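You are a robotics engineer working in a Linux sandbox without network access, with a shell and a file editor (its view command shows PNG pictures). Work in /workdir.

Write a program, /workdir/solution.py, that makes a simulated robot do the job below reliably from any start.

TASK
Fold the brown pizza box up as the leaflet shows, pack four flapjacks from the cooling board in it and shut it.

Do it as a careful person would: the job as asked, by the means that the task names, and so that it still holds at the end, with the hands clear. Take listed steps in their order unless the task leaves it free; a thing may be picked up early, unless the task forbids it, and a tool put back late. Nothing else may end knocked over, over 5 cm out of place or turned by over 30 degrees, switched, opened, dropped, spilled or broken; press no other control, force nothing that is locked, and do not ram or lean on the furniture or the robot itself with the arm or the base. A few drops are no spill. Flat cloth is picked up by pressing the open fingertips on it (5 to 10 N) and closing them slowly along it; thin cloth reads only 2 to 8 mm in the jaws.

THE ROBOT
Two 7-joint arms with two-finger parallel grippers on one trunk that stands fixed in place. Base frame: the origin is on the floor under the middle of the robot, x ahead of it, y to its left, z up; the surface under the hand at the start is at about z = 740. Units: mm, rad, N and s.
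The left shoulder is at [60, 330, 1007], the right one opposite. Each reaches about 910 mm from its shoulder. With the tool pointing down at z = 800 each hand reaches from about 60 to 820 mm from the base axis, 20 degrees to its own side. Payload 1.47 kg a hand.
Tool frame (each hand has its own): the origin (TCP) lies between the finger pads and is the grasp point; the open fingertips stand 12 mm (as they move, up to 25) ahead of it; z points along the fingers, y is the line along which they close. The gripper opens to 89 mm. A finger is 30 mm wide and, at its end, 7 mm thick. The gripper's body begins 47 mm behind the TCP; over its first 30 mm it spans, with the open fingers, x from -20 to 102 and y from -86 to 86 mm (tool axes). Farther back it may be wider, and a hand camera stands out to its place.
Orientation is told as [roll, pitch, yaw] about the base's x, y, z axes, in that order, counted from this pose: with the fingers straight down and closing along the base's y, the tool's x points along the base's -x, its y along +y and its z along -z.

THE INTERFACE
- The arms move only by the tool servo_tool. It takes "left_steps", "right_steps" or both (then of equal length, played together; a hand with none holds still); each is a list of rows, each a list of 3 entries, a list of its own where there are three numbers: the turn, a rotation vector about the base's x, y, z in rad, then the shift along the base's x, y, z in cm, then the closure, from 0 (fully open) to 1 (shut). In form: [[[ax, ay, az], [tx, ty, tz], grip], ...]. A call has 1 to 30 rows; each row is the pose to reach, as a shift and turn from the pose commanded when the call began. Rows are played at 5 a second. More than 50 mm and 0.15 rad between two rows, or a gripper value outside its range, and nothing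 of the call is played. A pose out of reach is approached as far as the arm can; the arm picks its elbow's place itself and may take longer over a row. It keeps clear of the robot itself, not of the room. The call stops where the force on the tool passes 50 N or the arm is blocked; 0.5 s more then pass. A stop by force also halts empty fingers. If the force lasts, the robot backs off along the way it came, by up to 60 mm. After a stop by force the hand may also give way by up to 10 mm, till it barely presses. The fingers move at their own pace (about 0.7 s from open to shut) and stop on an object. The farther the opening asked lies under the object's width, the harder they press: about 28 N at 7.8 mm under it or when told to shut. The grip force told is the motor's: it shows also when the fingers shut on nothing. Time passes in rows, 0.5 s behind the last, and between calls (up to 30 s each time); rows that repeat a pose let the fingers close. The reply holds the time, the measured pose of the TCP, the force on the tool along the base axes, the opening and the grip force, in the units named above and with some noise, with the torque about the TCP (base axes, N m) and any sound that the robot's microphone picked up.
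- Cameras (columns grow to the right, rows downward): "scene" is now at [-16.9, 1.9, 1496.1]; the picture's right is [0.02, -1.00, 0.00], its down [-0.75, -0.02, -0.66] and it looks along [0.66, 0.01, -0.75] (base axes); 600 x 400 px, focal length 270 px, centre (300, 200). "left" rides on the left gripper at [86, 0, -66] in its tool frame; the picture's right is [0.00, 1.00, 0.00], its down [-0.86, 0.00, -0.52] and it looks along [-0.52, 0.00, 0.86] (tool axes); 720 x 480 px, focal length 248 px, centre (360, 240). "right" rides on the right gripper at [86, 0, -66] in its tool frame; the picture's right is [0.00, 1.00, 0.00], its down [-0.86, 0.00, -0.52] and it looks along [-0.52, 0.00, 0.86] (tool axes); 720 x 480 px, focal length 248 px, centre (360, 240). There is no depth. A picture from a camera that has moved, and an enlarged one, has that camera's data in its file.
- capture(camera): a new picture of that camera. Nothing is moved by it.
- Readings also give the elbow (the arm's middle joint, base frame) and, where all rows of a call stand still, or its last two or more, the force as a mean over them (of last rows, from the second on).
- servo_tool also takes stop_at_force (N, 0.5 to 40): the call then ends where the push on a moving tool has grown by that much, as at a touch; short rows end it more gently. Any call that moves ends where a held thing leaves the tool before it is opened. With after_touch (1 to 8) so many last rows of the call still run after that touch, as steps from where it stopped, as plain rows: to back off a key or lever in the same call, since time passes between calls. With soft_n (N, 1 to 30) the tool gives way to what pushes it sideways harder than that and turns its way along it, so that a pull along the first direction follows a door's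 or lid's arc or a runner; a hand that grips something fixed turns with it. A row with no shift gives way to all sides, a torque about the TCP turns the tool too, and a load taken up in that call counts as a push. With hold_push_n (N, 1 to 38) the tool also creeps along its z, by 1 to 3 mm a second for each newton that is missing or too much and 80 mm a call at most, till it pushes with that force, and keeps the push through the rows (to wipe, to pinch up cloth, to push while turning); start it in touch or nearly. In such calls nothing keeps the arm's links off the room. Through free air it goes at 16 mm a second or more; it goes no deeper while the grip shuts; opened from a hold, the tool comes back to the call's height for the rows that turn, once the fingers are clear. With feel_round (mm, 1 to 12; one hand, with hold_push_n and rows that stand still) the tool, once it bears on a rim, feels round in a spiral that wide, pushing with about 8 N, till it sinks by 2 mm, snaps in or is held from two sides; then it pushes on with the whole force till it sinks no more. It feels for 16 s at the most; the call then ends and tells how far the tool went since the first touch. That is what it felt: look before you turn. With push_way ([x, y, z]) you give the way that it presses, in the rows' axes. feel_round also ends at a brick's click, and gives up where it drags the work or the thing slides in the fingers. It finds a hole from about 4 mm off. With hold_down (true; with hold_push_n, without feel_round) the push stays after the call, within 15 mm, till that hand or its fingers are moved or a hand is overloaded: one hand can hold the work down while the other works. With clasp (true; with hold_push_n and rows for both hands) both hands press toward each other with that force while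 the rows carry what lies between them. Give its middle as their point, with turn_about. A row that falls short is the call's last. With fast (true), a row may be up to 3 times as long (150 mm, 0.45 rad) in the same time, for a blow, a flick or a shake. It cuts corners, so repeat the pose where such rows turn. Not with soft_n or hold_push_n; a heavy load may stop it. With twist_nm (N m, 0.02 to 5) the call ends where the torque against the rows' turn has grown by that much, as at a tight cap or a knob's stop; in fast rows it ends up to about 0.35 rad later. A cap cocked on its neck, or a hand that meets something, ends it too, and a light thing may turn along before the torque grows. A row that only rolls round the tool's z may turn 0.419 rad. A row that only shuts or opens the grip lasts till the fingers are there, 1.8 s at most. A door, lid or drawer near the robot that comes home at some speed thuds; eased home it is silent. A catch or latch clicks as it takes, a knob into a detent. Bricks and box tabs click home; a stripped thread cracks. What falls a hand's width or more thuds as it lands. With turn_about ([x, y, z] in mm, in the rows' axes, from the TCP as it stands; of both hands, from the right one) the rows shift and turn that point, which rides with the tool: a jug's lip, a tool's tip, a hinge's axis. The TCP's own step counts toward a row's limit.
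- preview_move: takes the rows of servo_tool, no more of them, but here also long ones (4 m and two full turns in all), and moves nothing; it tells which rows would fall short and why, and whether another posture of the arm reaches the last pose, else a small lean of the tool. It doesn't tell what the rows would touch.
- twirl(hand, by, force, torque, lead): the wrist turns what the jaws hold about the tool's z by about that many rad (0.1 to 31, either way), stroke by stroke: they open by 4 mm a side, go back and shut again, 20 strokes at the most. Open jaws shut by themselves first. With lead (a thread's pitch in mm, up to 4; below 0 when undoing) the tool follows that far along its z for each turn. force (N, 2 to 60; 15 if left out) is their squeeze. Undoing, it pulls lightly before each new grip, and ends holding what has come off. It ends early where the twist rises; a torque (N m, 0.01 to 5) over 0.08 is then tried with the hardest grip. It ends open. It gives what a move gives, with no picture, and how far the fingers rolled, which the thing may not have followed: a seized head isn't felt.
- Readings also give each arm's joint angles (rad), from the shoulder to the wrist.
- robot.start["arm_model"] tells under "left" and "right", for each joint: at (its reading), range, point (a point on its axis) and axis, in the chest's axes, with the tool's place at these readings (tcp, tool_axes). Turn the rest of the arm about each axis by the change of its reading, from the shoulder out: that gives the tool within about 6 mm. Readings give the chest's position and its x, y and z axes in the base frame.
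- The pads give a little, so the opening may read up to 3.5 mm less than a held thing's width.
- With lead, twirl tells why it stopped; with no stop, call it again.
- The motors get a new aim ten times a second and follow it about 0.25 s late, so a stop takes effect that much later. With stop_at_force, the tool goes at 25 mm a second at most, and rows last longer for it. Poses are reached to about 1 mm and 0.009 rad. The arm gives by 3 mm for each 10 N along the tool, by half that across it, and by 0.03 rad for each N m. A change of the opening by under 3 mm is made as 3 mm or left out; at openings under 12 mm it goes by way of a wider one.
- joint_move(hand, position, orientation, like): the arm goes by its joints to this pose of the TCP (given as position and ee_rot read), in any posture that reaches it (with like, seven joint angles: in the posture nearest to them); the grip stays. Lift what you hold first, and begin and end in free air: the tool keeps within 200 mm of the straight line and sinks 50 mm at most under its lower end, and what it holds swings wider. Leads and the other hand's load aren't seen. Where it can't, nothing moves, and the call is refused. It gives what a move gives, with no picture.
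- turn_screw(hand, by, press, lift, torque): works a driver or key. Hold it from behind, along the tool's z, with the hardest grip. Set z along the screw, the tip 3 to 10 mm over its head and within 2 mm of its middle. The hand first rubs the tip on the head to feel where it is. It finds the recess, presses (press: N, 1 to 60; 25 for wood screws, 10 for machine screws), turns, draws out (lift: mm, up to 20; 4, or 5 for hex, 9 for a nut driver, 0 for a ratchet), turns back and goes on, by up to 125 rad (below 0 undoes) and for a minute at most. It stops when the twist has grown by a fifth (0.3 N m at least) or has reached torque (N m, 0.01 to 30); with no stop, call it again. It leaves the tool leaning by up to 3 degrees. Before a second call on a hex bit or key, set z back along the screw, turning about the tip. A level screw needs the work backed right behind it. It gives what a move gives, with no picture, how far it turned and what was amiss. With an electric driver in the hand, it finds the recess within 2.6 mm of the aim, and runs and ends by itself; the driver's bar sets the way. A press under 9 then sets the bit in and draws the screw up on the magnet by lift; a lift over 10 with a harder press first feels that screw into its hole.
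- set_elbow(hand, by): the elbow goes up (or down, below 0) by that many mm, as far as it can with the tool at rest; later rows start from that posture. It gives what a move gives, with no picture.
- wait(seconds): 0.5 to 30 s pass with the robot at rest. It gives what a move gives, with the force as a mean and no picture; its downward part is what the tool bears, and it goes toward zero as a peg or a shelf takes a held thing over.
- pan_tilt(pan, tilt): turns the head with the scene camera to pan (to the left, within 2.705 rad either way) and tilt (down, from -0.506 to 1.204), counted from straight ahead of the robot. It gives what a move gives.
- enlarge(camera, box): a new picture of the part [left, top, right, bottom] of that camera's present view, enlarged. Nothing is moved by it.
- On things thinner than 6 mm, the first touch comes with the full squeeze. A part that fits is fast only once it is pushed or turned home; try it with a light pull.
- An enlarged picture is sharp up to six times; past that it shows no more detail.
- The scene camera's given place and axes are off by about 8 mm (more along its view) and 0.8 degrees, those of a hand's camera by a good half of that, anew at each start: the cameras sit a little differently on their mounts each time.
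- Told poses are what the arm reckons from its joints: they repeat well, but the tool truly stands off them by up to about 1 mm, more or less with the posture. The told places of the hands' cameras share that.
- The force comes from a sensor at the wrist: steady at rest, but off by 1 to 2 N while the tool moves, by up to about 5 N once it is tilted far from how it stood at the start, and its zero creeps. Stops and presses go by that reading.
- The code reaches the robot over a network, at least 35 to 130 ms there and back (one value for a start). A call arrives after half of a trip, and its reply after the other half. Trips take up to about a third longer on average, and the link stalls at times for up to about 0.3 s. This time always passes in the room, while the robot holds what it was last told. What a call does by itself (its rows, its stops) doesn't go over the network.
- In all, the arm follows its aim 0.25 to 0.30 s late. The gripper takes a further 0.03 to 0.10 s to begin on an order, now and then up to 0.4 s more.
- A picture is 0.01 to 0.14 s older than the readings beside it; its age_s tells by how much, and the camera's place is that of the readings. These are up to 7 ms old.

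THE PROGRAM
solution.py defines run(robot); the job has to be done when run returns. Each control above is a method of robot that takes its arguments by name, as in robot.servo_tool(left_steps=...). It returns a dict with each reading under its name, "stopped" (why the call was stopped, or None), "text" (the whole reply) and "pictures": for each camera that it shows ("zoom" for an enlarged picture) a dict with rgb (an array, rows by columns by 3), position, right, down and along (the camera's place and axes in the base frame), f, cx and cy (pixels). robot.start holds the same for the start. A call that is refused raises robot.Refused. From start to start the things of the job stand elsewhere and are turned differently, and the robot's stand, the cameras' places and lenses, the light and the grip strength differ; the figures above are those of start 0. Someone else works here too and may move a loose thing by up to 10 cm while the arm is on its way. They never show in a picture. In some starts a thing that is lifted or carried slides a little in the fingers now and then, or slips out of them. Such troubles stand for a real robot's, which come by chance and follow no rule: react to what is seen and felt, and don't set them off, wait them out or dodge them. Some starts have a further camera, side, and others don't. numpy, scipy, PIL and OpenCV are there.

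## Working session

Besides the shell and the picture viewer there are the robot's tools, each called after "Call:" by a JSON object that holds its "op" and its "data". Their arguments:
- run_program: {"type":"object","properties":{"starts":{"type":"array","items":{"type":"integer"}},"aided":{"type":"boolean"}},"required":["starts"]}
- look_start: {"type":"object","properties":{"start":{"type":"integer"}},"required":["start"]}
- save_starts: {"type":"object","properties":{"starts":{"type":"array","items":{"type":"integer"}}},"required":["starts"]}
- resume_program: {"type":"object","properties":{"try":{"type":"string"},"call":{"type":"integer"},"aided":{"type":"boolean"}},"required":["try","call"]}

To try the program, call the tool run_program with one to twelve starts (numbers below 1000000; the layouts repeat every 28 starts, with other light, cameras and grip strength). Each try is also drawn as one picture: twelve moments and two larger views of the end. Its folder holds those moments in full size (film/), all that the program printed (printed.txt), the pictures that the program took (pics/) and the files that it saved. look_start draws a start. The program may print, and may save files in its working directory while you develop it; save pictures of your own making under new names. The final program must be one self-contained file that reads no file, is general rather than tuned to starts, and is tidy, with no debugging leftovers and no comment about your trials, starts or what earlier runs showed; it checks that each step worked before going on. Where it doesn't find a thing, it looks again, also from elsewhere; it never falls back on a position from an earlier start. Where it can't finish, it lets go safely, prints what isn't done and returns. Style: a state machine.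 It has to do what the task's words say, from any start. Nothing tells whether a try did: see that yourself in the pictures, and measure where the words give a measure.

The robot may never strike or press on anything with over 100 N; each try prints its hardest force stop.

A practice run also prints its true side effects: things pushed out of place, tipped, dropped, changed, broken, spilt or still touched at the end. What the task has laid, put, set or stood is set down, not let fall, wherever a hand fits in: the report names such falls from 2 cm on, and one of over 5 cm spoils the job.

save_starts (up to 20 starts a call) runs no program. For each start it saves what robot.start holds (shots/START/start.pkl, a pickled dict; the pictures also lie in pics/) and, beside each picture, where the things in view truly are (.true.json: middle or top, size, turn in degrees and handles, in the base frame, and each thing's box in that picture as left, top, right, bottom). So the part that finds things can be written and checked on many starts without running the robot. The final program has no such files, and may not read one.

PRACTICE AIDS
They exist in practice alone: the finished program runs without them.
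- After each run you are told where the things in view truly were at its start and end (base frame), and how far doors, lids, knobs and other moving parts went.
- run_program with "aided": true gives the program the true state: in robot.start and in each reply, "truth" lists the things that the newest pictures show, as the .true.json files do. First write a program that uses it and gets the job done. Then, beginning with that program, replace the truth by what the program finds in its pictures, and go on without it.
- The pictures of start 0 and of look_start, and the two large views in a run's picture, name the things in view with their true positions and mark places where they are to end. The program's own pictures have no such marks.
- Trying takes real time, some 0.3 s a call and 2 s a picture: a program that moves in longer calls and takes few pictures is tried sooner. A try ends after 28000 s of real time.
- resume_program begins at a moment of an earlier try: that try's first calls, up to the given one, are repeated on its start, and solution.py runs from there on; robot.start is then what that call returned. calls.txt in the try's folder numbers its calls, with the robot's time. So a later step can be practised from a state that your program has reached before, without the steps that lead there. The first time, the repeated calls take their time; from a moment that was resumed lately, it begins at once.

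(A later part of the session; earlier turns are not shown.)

View /workdir/pics/scenes0.png

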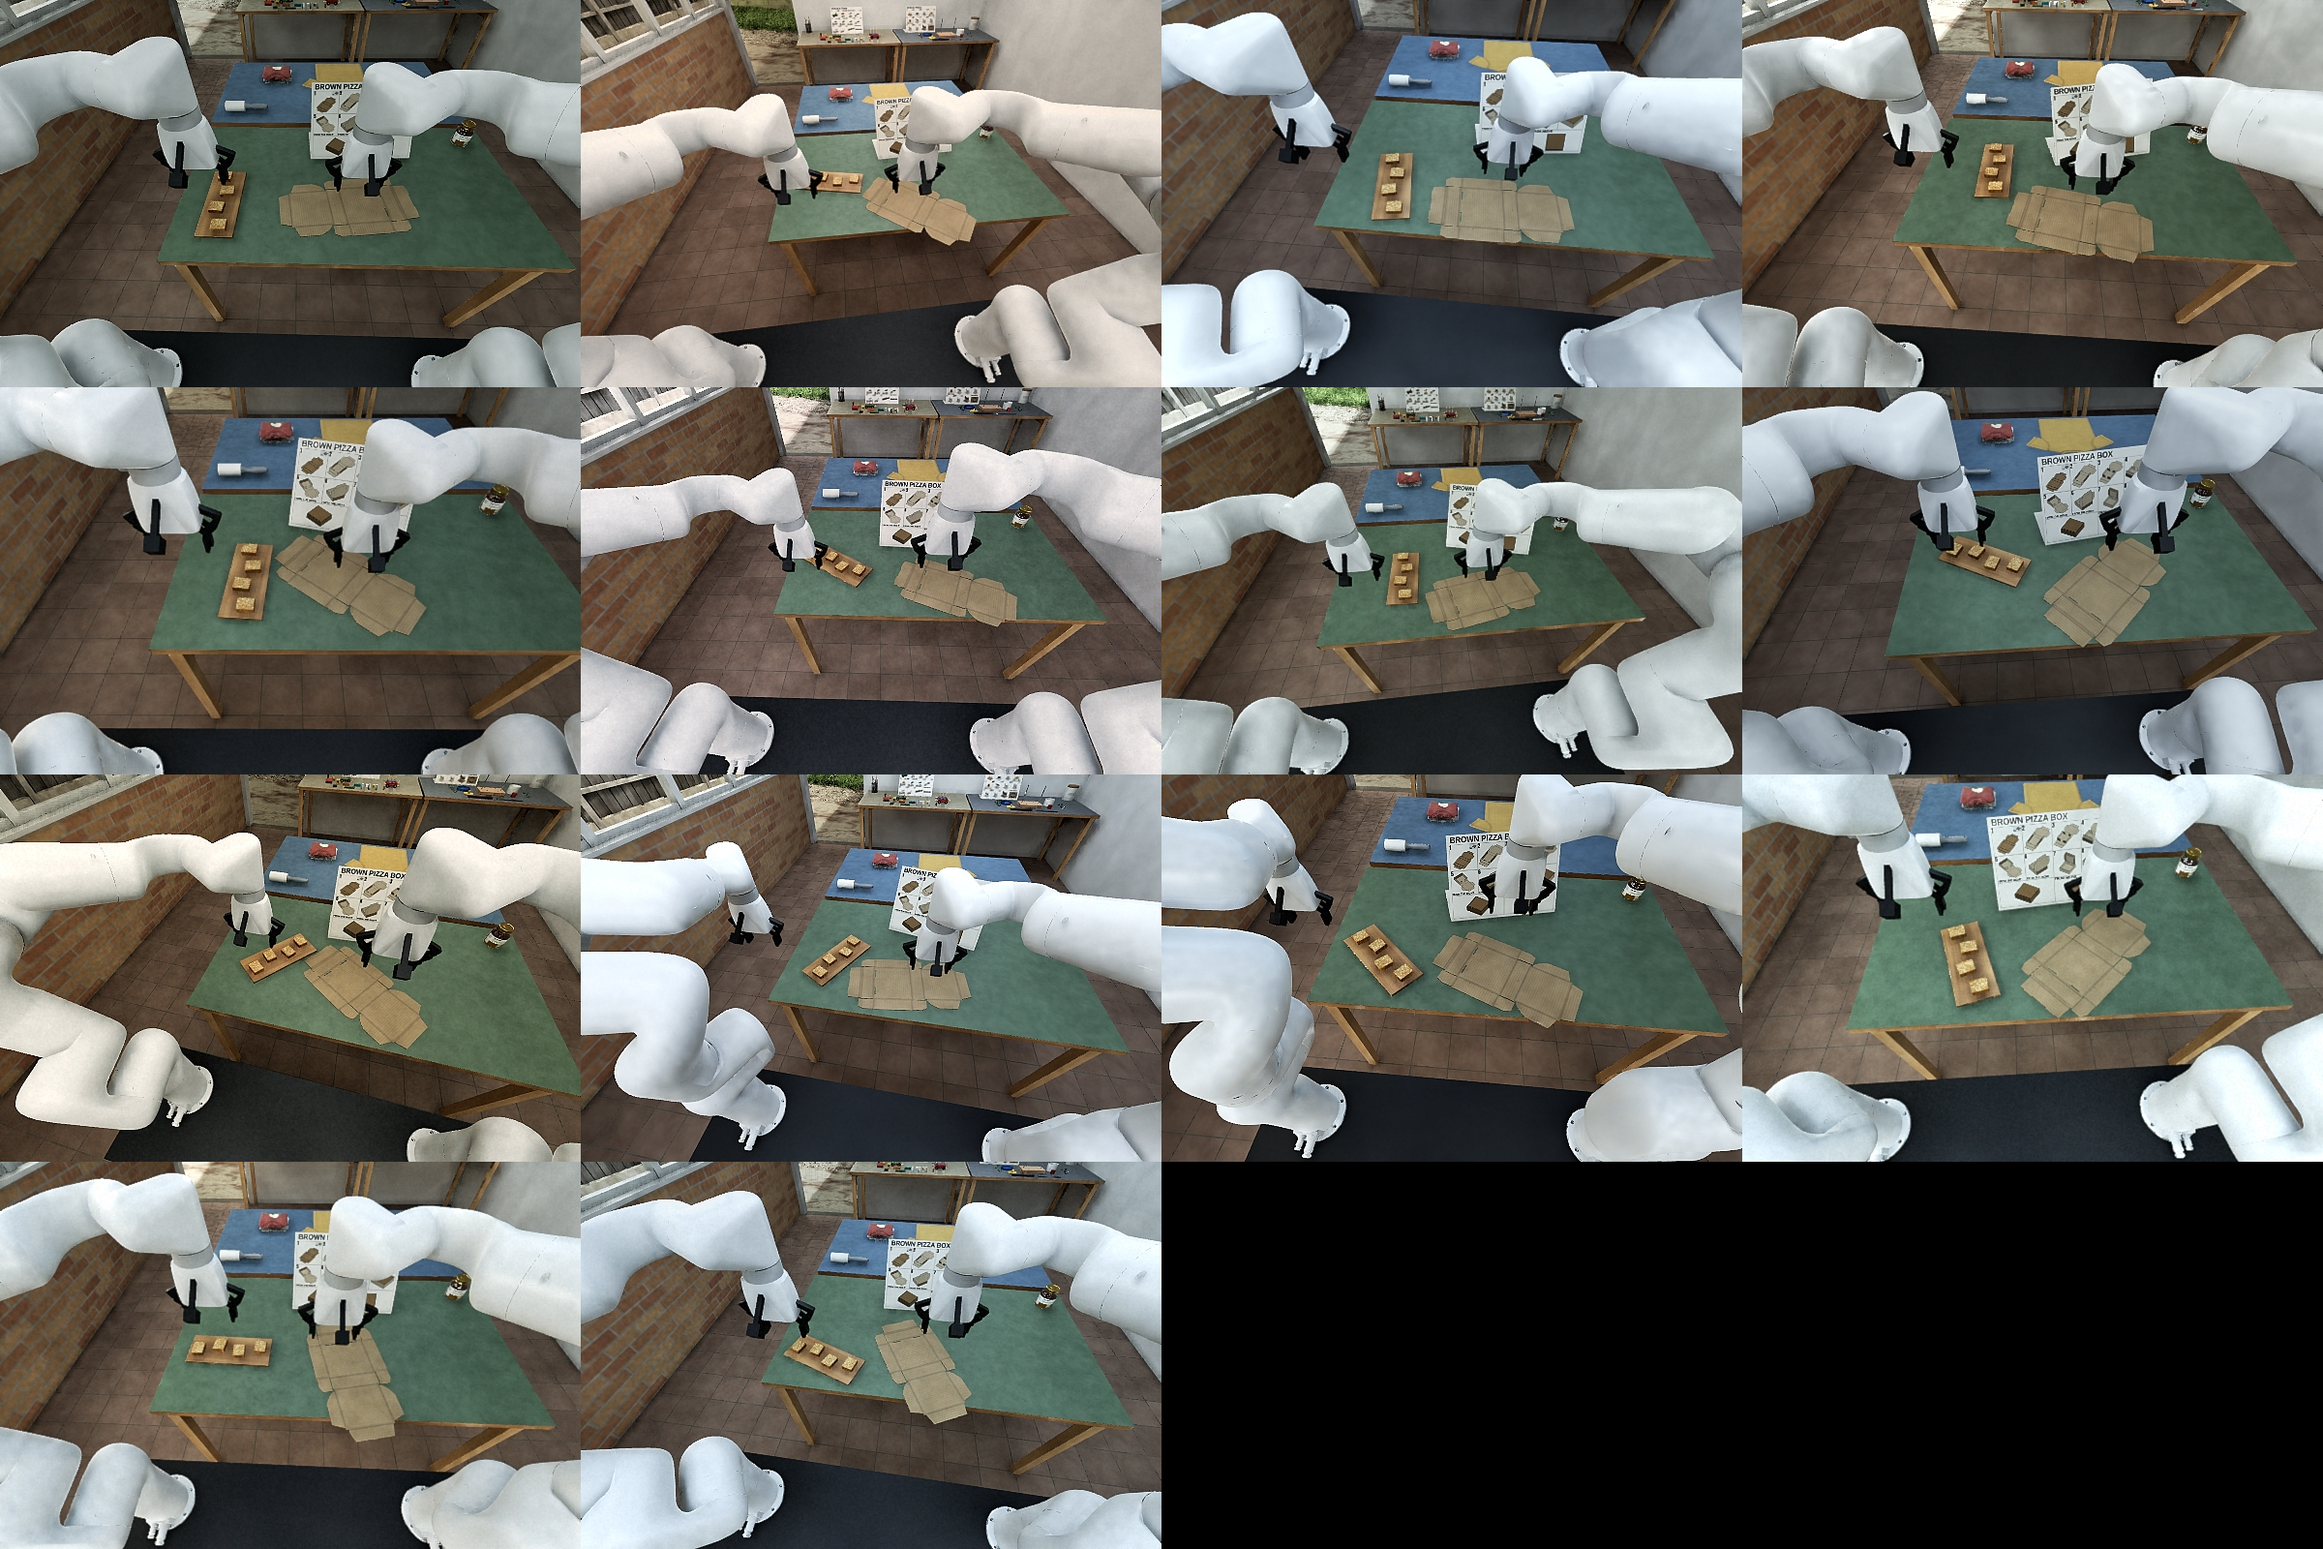

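View /workdir/pics/scenes1.png

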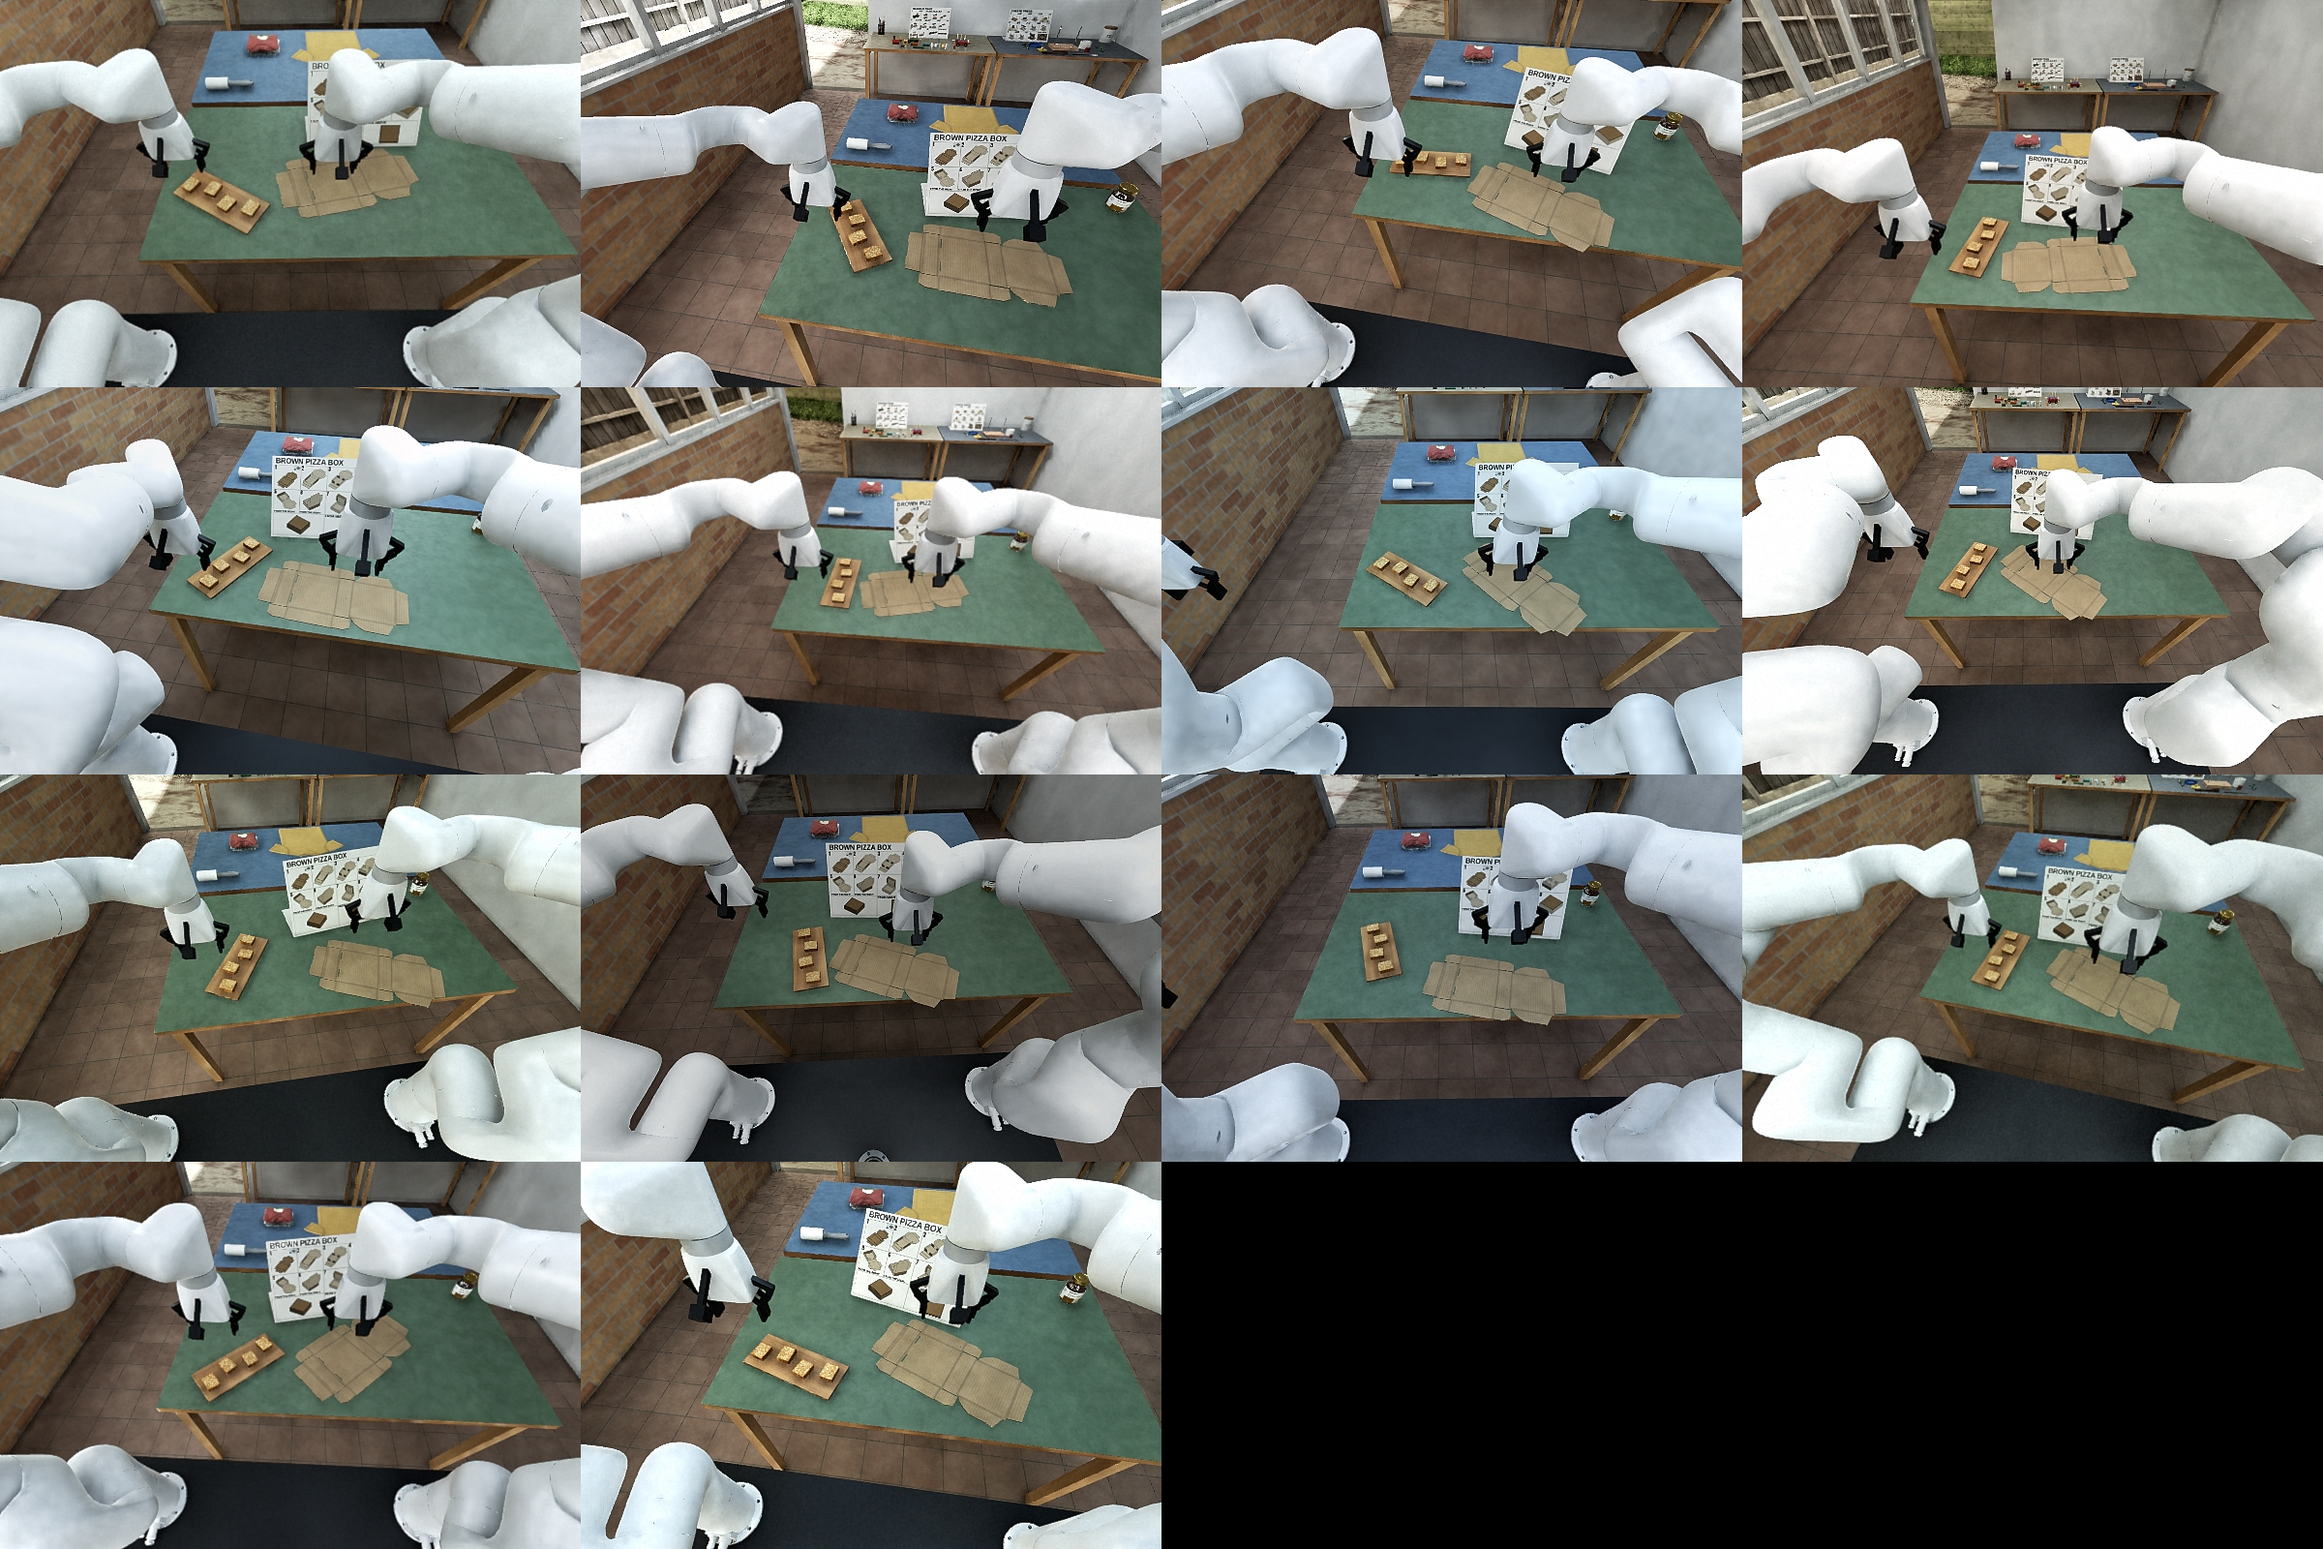

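```bash
cd /workdir; cat > solution.py <<'E'
import numpy as np, json
from PIL import Image
def run(robot):
    s=robot.start
    print(json.dumps(s.get('truth'),default=str))
    rows=[[[0,0,0],[-1.0*i,-3.0*i,0.5*i],0] for i in range(1,11)]
    lrows=[[[0,0,0],[-1.0*i,2.0*i,0],0] for i in range(1,11)]
    r=robot.servo_tool(right_steps=rows,left_steps=lrows)
    print(r['text']); print(r.keys(), r['pictures'].keys())
    r=robot.capture(camera='scene')
    print(json.dumps(r.get('truth'),default=str))
    for b in [[318,78,378,118],[368,78,428,118],[315,105,375,145],[365,105,425,145],[310,130,420,170],[310,78,430,168],[270,170,440,250]]:
        r=robot.enlarge(camera='scene',box=b)
        print(r['pictures']['zoom']['rgb'].shape, r['pictures']['zoom']['f'])
E
```

```text
(no output)
```

Call:
{"op": "run_program", "data": {"starts": [0], "aided": true}}

```text
start 0: the program ran to its end; ended at 4 s after 9 calls; force stops 0; side effects: none; picture: runs/003_start0/film.png
truly, at the start (base frame, mm): brown pizza box middle [599.0, -243.0, 741.0], turned 6.0 degrees; flapjack middle [563.0, 287.0, 759.0], turned -95.0 degrees; brown pizza box inside top [598.0, -241.0, 743.0], turned 6.0 degrees; flapjack middle [717.0, 285.0, 759.0], turned -92.0 degrees; flapjack middle [485.0, 264.0, 759.0], turned -88.0 degrees; flapjack middle [639.0, 262.0, 759.0], turned -85.0 degrees; brown pizza box left back ear middle [483.0, -155.0, 741.0], turned to 0.0 degrees (shut 90.0, open 0.0); brown pizza box left lid wing middle [482.0, -55.0, 741.0], turned to 0.0 degrees (shut 90.0, open 0.0); brown pizza box left side middle [493.0, -255.0, 741.0], turned to -0.0 degrees (shut 90.0, open 0.0); brown pizza box back wall middle [588.0, -143.0, 741.0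], turned to -0.0 degrees (shut 90.0, open 0.0); brown pizza box lid middle [577.0, -48.0, 741.0], turned to 0.0 degrees (shut 90.0, open 0.0); brown pizza box left front ear middle [505.0, -356.0, 741.0], turned to -0.0 degrees (shut 90.0, open 0.0); brown pizza box lid flap middle [567.0, 42.0, 741.0], turned to 0.0 degrees (shut 90.0, open 0.0); brown pizza box right back ear middle [692.0, -132.0, 741.0], turned to 0.0 degrees (shut 90.0, open 0.0); brown pizza box front wall middle [610.0, -343.0, 741.0], turned to -0.0 degrees (shut 90.0, open 0.0); brown pizza box right lid wing middle [672.0, -35.0, 741.0], turned to 0.0 degrees (shut 90.0, open 0.0)
truly, at the end (base frame, mm): brown pizza box middle [599.0, -243.0, 741.0], turned 6.0 degrees; flapjack middle [563.0, 287.0, 759.0], turned -95.0 degrees; brown pizza box inside top [598.0, -241.0, 743.0], turned 6.0 degrees; flapjack middle [717.0, 285.0, 759.0], turned -92.0 degrees; flapjack middle [485.0, 264.0, 759.0], turned -88.0 degrees; flapjack middle [639.0, 262.0, 759.0], turned -85.0 degrees; brown pizza box left front ear middle [505.0, -356.0, 741.0], turned to -0.0 degrees (shut 90.0, open 0.0); brown pizza box left side middle [493.0, -255.0, 741.0], turned to -0.0 degrees (shut 90.0, open 0.0); brown pizza box inner wall middle [615.0, -397.0, 741.0], turned to 0.0 degrees (shut 90.0, open 0.0); brown pizza box wall top middle [612.0, -370.0, 741.0], turned to -0.0 degrees (shut 90.0, open 0.0); brown pizza box front wall middle [610.0, -343.0, 741.0], turned to -0.0 degrees (shut 90.0, open 0.0)
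truly, parts that move: brown pizza box left back ear turns from 90 (shut) to 0 (open) degrees: 0 at the start, 0 to 0 on the way, 0 at the end; brown pizza box left lid wing turns from 90 (shut) to 0 (open) degrees: 0 at the start, 0 to 0 on the way, 0 at the end; brown pizza box left side turns from 90 (shut) to 0 (open) degrees: -0 at the start, -0 to -0 on the way, -0 at the end; brown pizza box back wall turns from 90 (shut) to 0 (open) degrees: -0 at the start, -0 to -0 on the way, -0 at the end; brown pizza box lid turns from 90 (shut) to 0 (open) degrees: 0 at the start, 0 to 0 on the way, 0 at the end; brown pizza box left front ear turns from 90 (shut) to 0 (open) degrees: -0 at the start, -0 to -0 on the way, -0 at the end; brown pizza box lid flap turns from 90 (shut) to 0 (open) degrees: 0 at the start, 0 to 0 on the way, 0 at the end; brown pizza box right back ear turns from 90 (shut) to 0 (open) degrees: 0 at the start, 0 to 0 on the way, 0 at the end
 tilt: [0.023, 0.848]
dict_keys(['stopped', 'text', 'time_s', 'left_position', 'left_ee_rot', 'left_force', 'left_torque', 'left_width', 'left_grip_force', 'left_joint angles', 'left_elbow', 'right_position', 'right_ee_rot', 'right_force', 'right_torque', 'right_width', 'right_grip_force', 'right_joint angles', 'right_elbow', "left joints allow a turn about the tool's z of", "right joints allow a turn about the tool's z of", 'chest position', 'chest axes', 'head pan, tilt', 'truth', 'pictures']) dict_keys([])
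[{"name": "brown pizza box", "centre": [599.0, -243.0, 741.0], "size": [163.0, 153.0, 3.0], "yaw": 6.0, "tilt": 0, "foot_top_z": [740.0, 743.0]}, {"name": "flapjack", "centre": [563.0, 287.0, 759.0], "size": [52.0, 42.0, 18.0], "yaw": -95.0, "tilt": 0, "foot_top_z": [750.0, 768.0]}, {"name": "brown pizza box inside", "top": [598.0, -241.0, 743.0], "size": [136.0, 116.0], "yaw": 6.0}, {"name": "flapjack", "centre": [717.0, 285.0, 759.0], "size": [52.0, 42.0, 18.0], "yaw": -92.0, "tilt": 0, "foot_top_z": [750.0, 768.0]}, {"name": "flapjack", "centre": [485.0, 264.0, 759.0], "size": [52.0, 42.0, 18.0], "yaw": -88.0, "tilt": 0, "foot_top_z": [750.0, 768.0]}, {"name": "flapjack", "centre": [639.0, 262.0, 759.0], "size": [52.0, 42.0, 18.0], "yaw": -85.0, "tilt": 0, "foot_top_z": [750.0, 768.0]}, {"name": "brown pizza box left front ear", "centre": [505.0, -356.0, 741.0], "handles": [[517.0, -378.0, 741.0]], "moves": "turns", "axis": [-0.99, -0.11, 0.0], "pivot": [501.0, -327.0, 741.0], "now": -0.0, "shut_open": [90.0, 0.0]}, {"name": "brown pizza box left side", "centre": [493.0, -255.0, 741.0], "moves": "turns", "axis": [-0.11, 0.99, 0.0], "pivot": [518.0, -252.0, 741.0], "now": -0.0, "shut_open": [90.0, 0.0]}, {"name": "brown pizza box inner wall", "centre": [615.0, -397.0, 741.0], "handles": [[617.0, -413.0, 741.0]], "moves": "turns", "axis": [-0.99, -0.11, 0.0], "pivot": [613.0, -374.0, 741.0], "now": 0.0, "shut_open": [90.0, 0.0]}, {"name": "brown pizza box wall top", "centre": [612.0, -370.0, 741.0], "moves": "turns", "axis": [-0.99, -0.11, 0.0], "pivot": [612.0, -367.0, 741.0], "now": -0.0, "shut_open": [90.0, 0.0]}, {"name": "brown pizza box front wall", "centre": [610.0, -343.0, 741.0], "moves": "turns", "axis": [-0.99, -0.11, 0.0], "pivot": [607.0, -319.0, 741.0], "now":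 -0.0, "shut_open": [90.0, 0.0]}]
(400, 600, 3) 2698.0
(400, 600, 3) 2698.0
(400, 600, 3) 2698.0
(400, 600, 3) 2698.0
(400, 600, 3) 1471.6
(400, 600, 3) 1199.1
(400, 600, 3) 952.2
```

```bash
cd /workdir; ls -R runs/003_start0; cat runs/003_start0/calls.txt; sed -n 2,40p runs/003_start0/printed.txt | cut -c1-400
```

```text
runs/003_start0:
calls.txt
film
film.png
pics
printed.txt
solution.py

runs/003_start0/film:
00_0s.png
01_0s.png
02_0s.png
03_3s.png
04_3s.png
05_3s.png
06_3s.png
07_3s.png
08_3s.png
09_4s.png
10_4s.png
11_4s.png

runs/003_start0/pics:
000_left.json
000_left.png
000_right.json
000_right.png
000_scene.json
000_scene.png
002_scene.json
002_scene.png
003_zoom.json
003_zoom.png
004_zoom.json
004_zoom.png
005_zoom.json
005_zoom.png
006_zoom.json
006_zoom.png
007_zoom.json
007_zoom.png
008_zoom.json
008_zoom.png
009_zoom.json
009_zoom.png
1 2.8 s servo_tool
2 2.9 s capture
3 3.0 s enlarge
4 3.1 s enlarge
5 3.2 s enlarge
6 3.3 s enlarge
7 3.4 s enlarge
8 3.5 s enlarge
9 3.6 s enlarge
time_s: 2.8
left_position: [308.6, 417.6, 1065.4]
left_ee_rot: [-0.002, 0.0, 0.0]
left_force: [0.1, -0.1, 0.2]
left_torque: [0.02, 0.02, 0.0]
left_width: 88.8
left_grip_force: 0.0
left_joint angles: [0.665, -0.986, -0.579, 2.346, -0.476, 1.682, -2.882]
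left_elbow: [-95.0, 487.9, 1205.1]
right_position: [337.5, -448.9, 1065.5]
right_ee_rot: [0.002, -0.002, -0.001]
right_force: [0.0, -0.4, 0.1]
right_torque: [0.07, 0.0, 0.0]
right_width: 88.8
right_grip_force: 0.0
right_joint angles: [0.916, -1.054, -0.749, 2.238, -0.646, 1.765, -2.8]
right_elbow: [-55.1, -539.1, 1184.9]
left joints allow a turn about the tool's z of: [1.222, -6.283]
right joints allow a turn about the tool's z of: [6.283, -1.047]
chest position: [0.2, -0.2, 1006.9]
chest axes: [[1.0, -0.0001, 0.0], [0.0001, 1.0, 0.0], [0.0, 0.0, 1.0]]
head pan, tilt: [0.023, 0.848]
dict_keys(['stopped', 'text', 'time_s', 'left_position', 'left_ee_rot', 'left_force', 'left_torque', 'left_width', 'left_grip_force', 'left_joint angles', 'left_elbow', 'right_position', 'right_ee_rot', 'right_force', 'right_torque', 'right_width', 'right_grip_force', 'right_joint angles', 'right_elbow', "left joints allow a turn about the tool's z of", "right joints allow a turn about the tool's 
[{"name": "brown pizza box", "centre": [599.0, -243.0, 741.0], "size": [163.0, 153.0, 3.0], "yaw": 6.0, "tilt": 0, "foot_top_z": [740.0, 743.0]}, {"name": "flapjack", "centre": [563.0, 287.0, 759.0], "size": [52.0, 42.0, 18.0], "yaw": -95.0, "tilt": 0, "foot_top_z": [750.0, 768.0]}, {"name": "brown pizza box inside", "top": [598.0, -241.0, 743.0], "size": [136.0, 116.0], "yaw": 6.0}, {"name": "fla
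(400, 600, 3) 2698.0
(400, 600, 3) 2698.0
(400, 600, 3) 2698.0
(400, 600, 3) 2698.0
(400, 600, 3) 1471.6
(400, 600, 3) 1199.1
(400, 600, 3) 952.2
```

View /workdir/runs/003_start0/film.png

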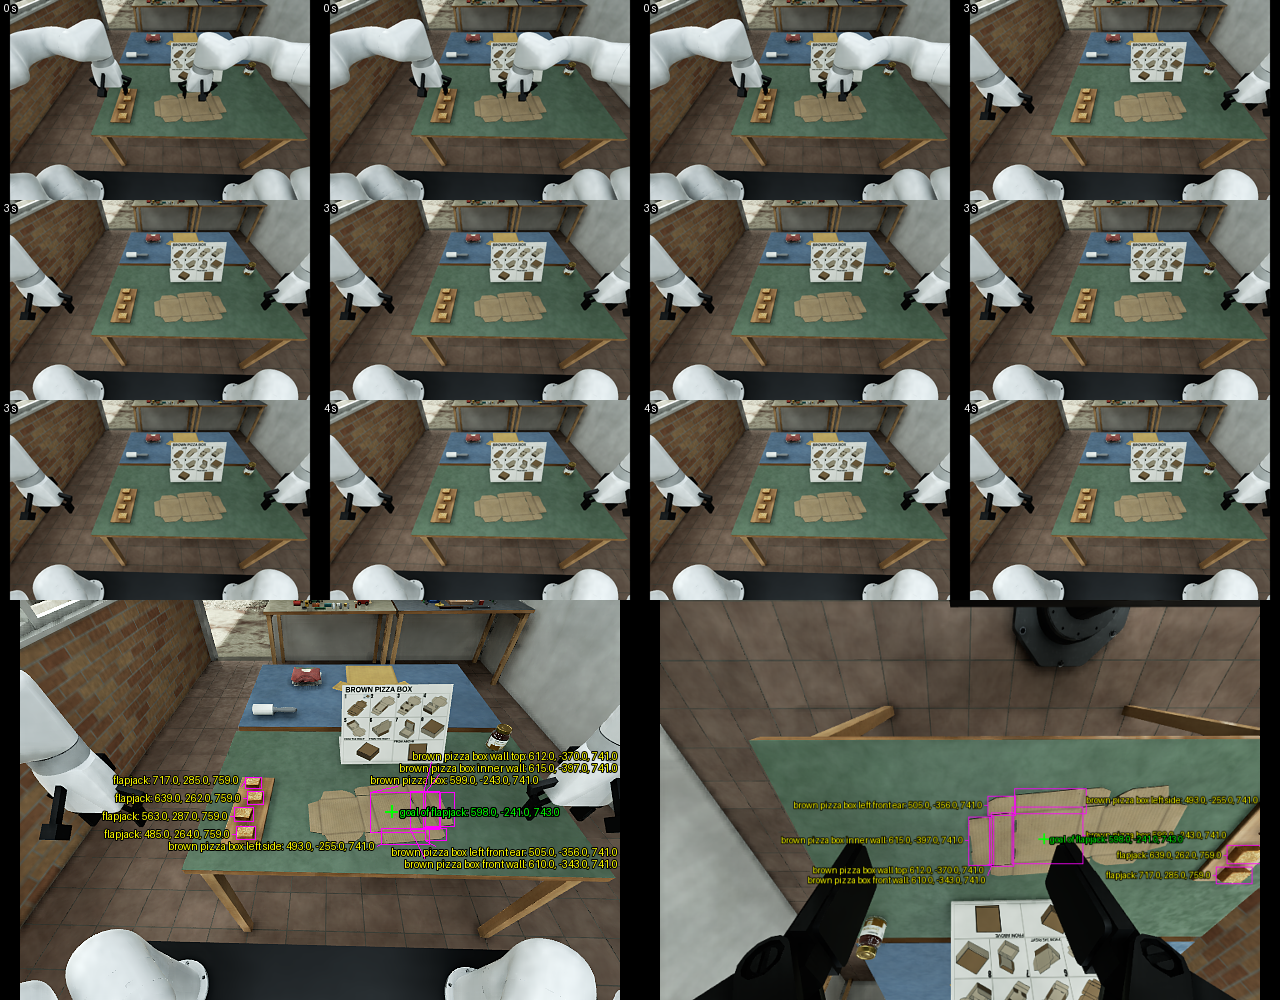

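```bash
cd /workdir; python3 -c "
from PIL import Image
W=Image.new('RGB',(1200,1200))
for i in range(6):
    W.paste(Image.open(f'runs/003_start0/pics/00{3+i}_zoom.png'),(600*(i%2),400*(i//2)))
W.save('pics/leaf.png')
"
```

```text
(no output)
```

View /workdir/pics/leaf.png

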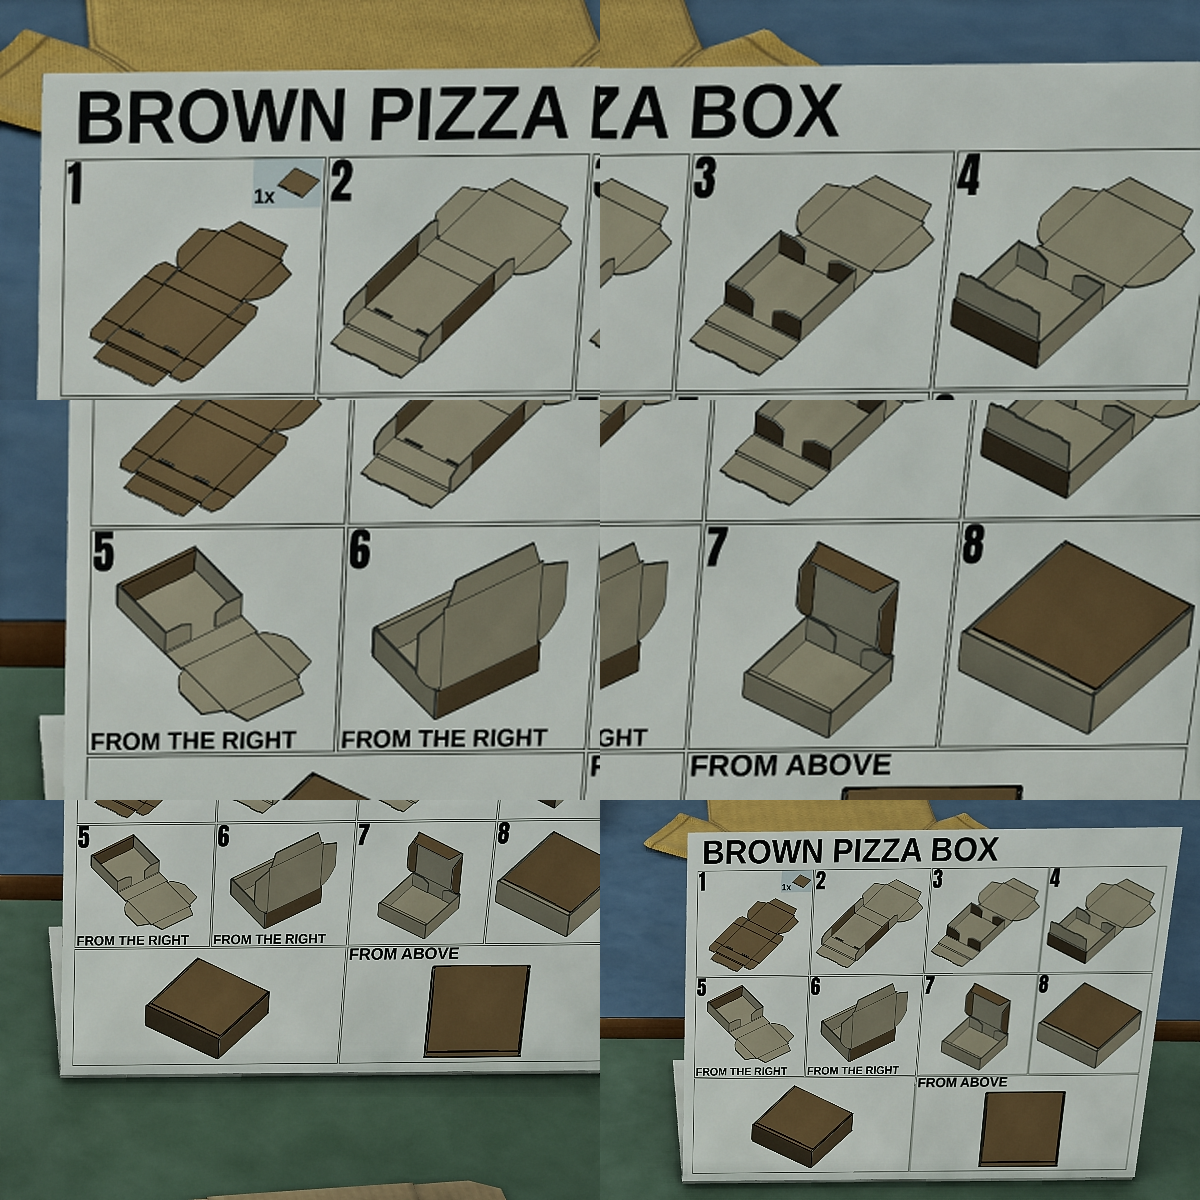

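```bash
cd /workdir; cat > geom.py <<'E'
import json,glob,numpy as np,collections
acc=collections.defaultdict(lambda: collections.defaultdict(list))
for s in range(28):
    th={}
    for f in glob.glob(f'shots/{s}/pics/*.true.json'):
        for t in json.load(open(f))['things']:
            th[t['name']]=t
    b=th['brown pizza box']; c=np.array(b['centre']); 
    a=np.radians(b['yaw'])
    # refine yaw by far part
    R=np.array([[np.cos(a),np.sin(a),0],[-np.sin(a),np.cos(a),0],[0,0,1]])
    for n,t in th.items():
        if n.startswith('brown') :
            for k in ('centre','pivot','top'):
                if k in t: acc[n][k].append(R@(np.array(t[k])-c))
            if 'handles' in t: acc[n]['h'].append(R@(np.array(t['handles'][0])-c))
            if 'axis' in t: acc[n]['axis'].append(R@np.array(t['axis']))
        elif n=='cooling board': print(t)
for n in sorted(acc):
    print(n,{k:(np.round(np.mean(v,0),1).tolist(),len(v)) for k,v in acc[n].items()})
E
python3 geom.py
```

```text
{'name': 'cooling board', 'centre': [733.0, 172.0, 745.0], 'size': [130.0, 310.0, 10.0], 'yaw': -32.0, 'tilt': 0, 'foot_top_z': [740.0, 750.0], 'box': [238, 243, 421, 358]}
{'name': 'cooling board', 'centre': [649.0, 120.0, 745.0], 'size': [130.0, 310.0, 10.0], 'yaw': 153.0, 'tilt': 0, 'foot_top_z': [740.0, 750.0], 'box': [265, 204, 445, 317]}
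{'name': 'cooling board', 'centre': [614.0, 220.0, 745.0], 'size': [130.0, 310.0, 10.0], 'yaw': -132.0, 'tilt': 0, 'foot_top_z': [740.0, 750.0], 'box': [271, 182, 452, 335]}
{'name': 'cooling board', 'centre': [551.0, 291.0, 745.0], 'size': [130.0, 310.0, 10.0], 'yaw': -44.0, 'tilt': 0, 'foot_top_z': [740.0, 750.0], 'box': [131, 92, 378, 303]}
{'name': 'cooling board', 'centre': [568.0, 268.0, 745.0], 'size': [130.0, 310.0, 10.0], 'yaw': 178.0, 'tilt': 0, 'foot_top_z': [740.0, 750.0], 'box': [303, 206, 480, 271]}
{'name': 'cooling board', 'centre': [552.0, 284.0, 745.0], 'size': [130.0, 310.0, 10.0], 'yaw': -21.0, 'tilt': 0, 'foot_top_z': [740.0, 750.0], 'box': [277, 195, 447, 295]}
{'name': 'cooling board', 'centre': [522.0, 226.0, 745.0], 'size': [130.0, 310.0, 10.0], 'yaw': -31.0, 'tilt': 0, 'foot_top_z': [740.0, 750.0], 'box': [199, 103, 450, 294]}
{'name': 'cooling board', 'centre': [639.0, 174.0, 745.0], 'size': [130.0, 310.0, 10.0], 'yaw': 120.0, 'tilt': 0, 'foot_top_z': [740.0, 750.0], 'box': [215, 162, 400, 340]}
{'name': 'cooling board', 'centre': [696.0, 330.0, 745.0], 'size': [130.0, 310.0, 10.0], 'yaw': -120.0, 'tilt': 0, 'foot_top_z': [740.0, 750.0], 'box': [289, 223, 438, 362]}
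{'name': 'cooling board', 'centre': [685.0, 194.0, 745.0], 'size': [130.0, 310.0, 10.0], 'yaw': -94.0, 'tilt': 0, 'foot_top_z': [740.0, 750.0], 'box': [304, 217, 382, 343]}
{'name': 'cooling board', 'centre': [609.0, 116.0, 745.0], 'size': [130.0, 310.0, 10.0], 'yaw': -115.0, 'tilt': 0, 'foot_top_z': [740.0, 750.0], 'box': [252, 146, 410, 339]}
{'name': 'cooling board', 'centre': [570.0, 226.0, 745.0], 'size': [130.0, 310.0, 10.0], 'yaw': 99.0, 'tilt': 0, 'foot_top_z': [740.0, 750.0], 'box': [158, 36, 336, 281]}
{'name': 'cooling board', 'centre': [607.0, 282.0, 745.0], 'size': [130.0, 310.0, 10.0], 'yaw': 81.0, 'tilt': 0, 'foot_top_z': [740.0, 750.0], 'box': [305, 167, 421, 341]}
{'name': 'cooling board', 'centre': [486.0, 197.0, 745.0], 'size': [130.0, 310.0, 10.0], 'yaw': 41.0, 'tilt': 0, 'foot_top_z': [740.0, 750.0], 'box': [255, 99, 468, 290]}
{'name': 'cooling board', 'centre': [477.0, 307.0, 745.0], 'size': [130.0, 310.0, 10.0], 'yaw': -18.0, 'tilt': 0, 'foot_top_z': [740.0, 750.0], 'box': [253, 154, 444, 268]}
brown pizza box {'centre': ([0.0, 0.0, 0.0], 28)}
brown pizza box back wall {'centre': ([-0.1, 100.8, 0.0], 28), 'pivot': ([-0.2, 76.6, 0.0], 28), 'axis': ([1.0, 0.0, 0.0], 28)}
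brown pizza box front wall {'centre': ([0.1, -100.7, 0.0], 23), 'pivot': ([0.1, -76.5, 0.0], 23), 'axis': ([-1.0, 0.0, 0.0], 23)}
brown pizza box inner wall {'centre': ([0.1, -155.1, 0.0], 13), 'pivot': ([-0.0, -131.4, 0.0], 13), 'h': ([0.0, -170.4, 0.0], 13), 'axis': ([-1.0, 0.0, 0.0], 13)}
brown pizza box inside {'top': ([0.0, 1.8, 2.0], 28)}
brown pizza box left back ear {'centre': ([-105.7, 99.9, 0.0], 16), 'pivot': ([-106.5, 72.8, 0.0], 16), 'h': ([-96.1, 120.4, 0.0], 16), 'axis': ([1.0, 0.0, 0.0], 16)}
brown pizza box left front ear {'centre': ([-105.8, -102.2, 0.0], 8), 'pivot': ([-106.1, -73.1, 0.0], 8), 'h': ([-95.9, -125.2, 0.0], 8), 'axis': ([-1.0, -0.0, 0.0], 8)}
brown pizza box left lid wing {'centre': ([-96.1, 199.0, 0.0], 10), 'pivot': ([-77.6, 196.0, 0.0], 10), 'h': ([-109.9, 209.9, 0.0], 10), 'axis': ([-0.0, 1.0, 0.0], 10)}
brown pizza box left side {'centre': ([-105.8, -0.0, 0.0], 17), 'pivot': ([-81.6, -0.1, 0.0], 17), 'axis': ([0.0, 1.0, 0.0], 17)}
brown pizza box lid {'centre': ([-0.3, 196.4, 0.0], 22), 'pivot': ([-0.2, 124.6, 0.0], 22), 'axis': ([1.0, 0.0, 0.0], 22)}
brown pizza box lid flap {'centre': ([-1.3, 287.1, 0.0], 11), 'pivot': ([-1.2, 267.7, 0.0], 11), 'h': ([-1.4, 299.5, 0.0], 11), 'axis': ([1.0, 0.0, 0.0], 11)}
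brown pizza box right back ear {'centre': ([105.3, 100.4, 0.0], 27), 'pivot': ([106.1, 73.3, 0.0], 27), 'h': ([101.1, 120.8, 0.0], 27), 'axis': ([1.0, 0.0, 0.0], 27)}
brown pizza box right front ear {'centre': ([105.7, -102.3, 0.0], 24), 'pivot': ([106.4, -73.0, 0.0], 24), 'h': ([101.4, -125.1, 0.0], 24), 'axis': ([-1.0, 0.0, 0.0], 24)}
brown pizza box right lid wing {'centre': ([95.1, 199.4, 0.0], 21), 'pivot': ([76.6, 196.6, 0.0], 21), 'h': ([108.6, 210.6, 0.0], 21), 'axis': ([0.0, -1.0, 0.0], 21)}
brown pizza box right side {'centre': ([105.8, 0.1, 0.0], 26), 'pivot': ([81.6, 0.1, 0.0], 26), 'axis': ([0.0, -1.0, 0.0], 26)}
brown pizza box wall top {'centre': ([0.1, -128.2, 0.0], 19), 'pivot': ([0.1, -124.5, 0.0], 19), 'axis': ([-1.0, 0.0, 0.0], 19)}
```

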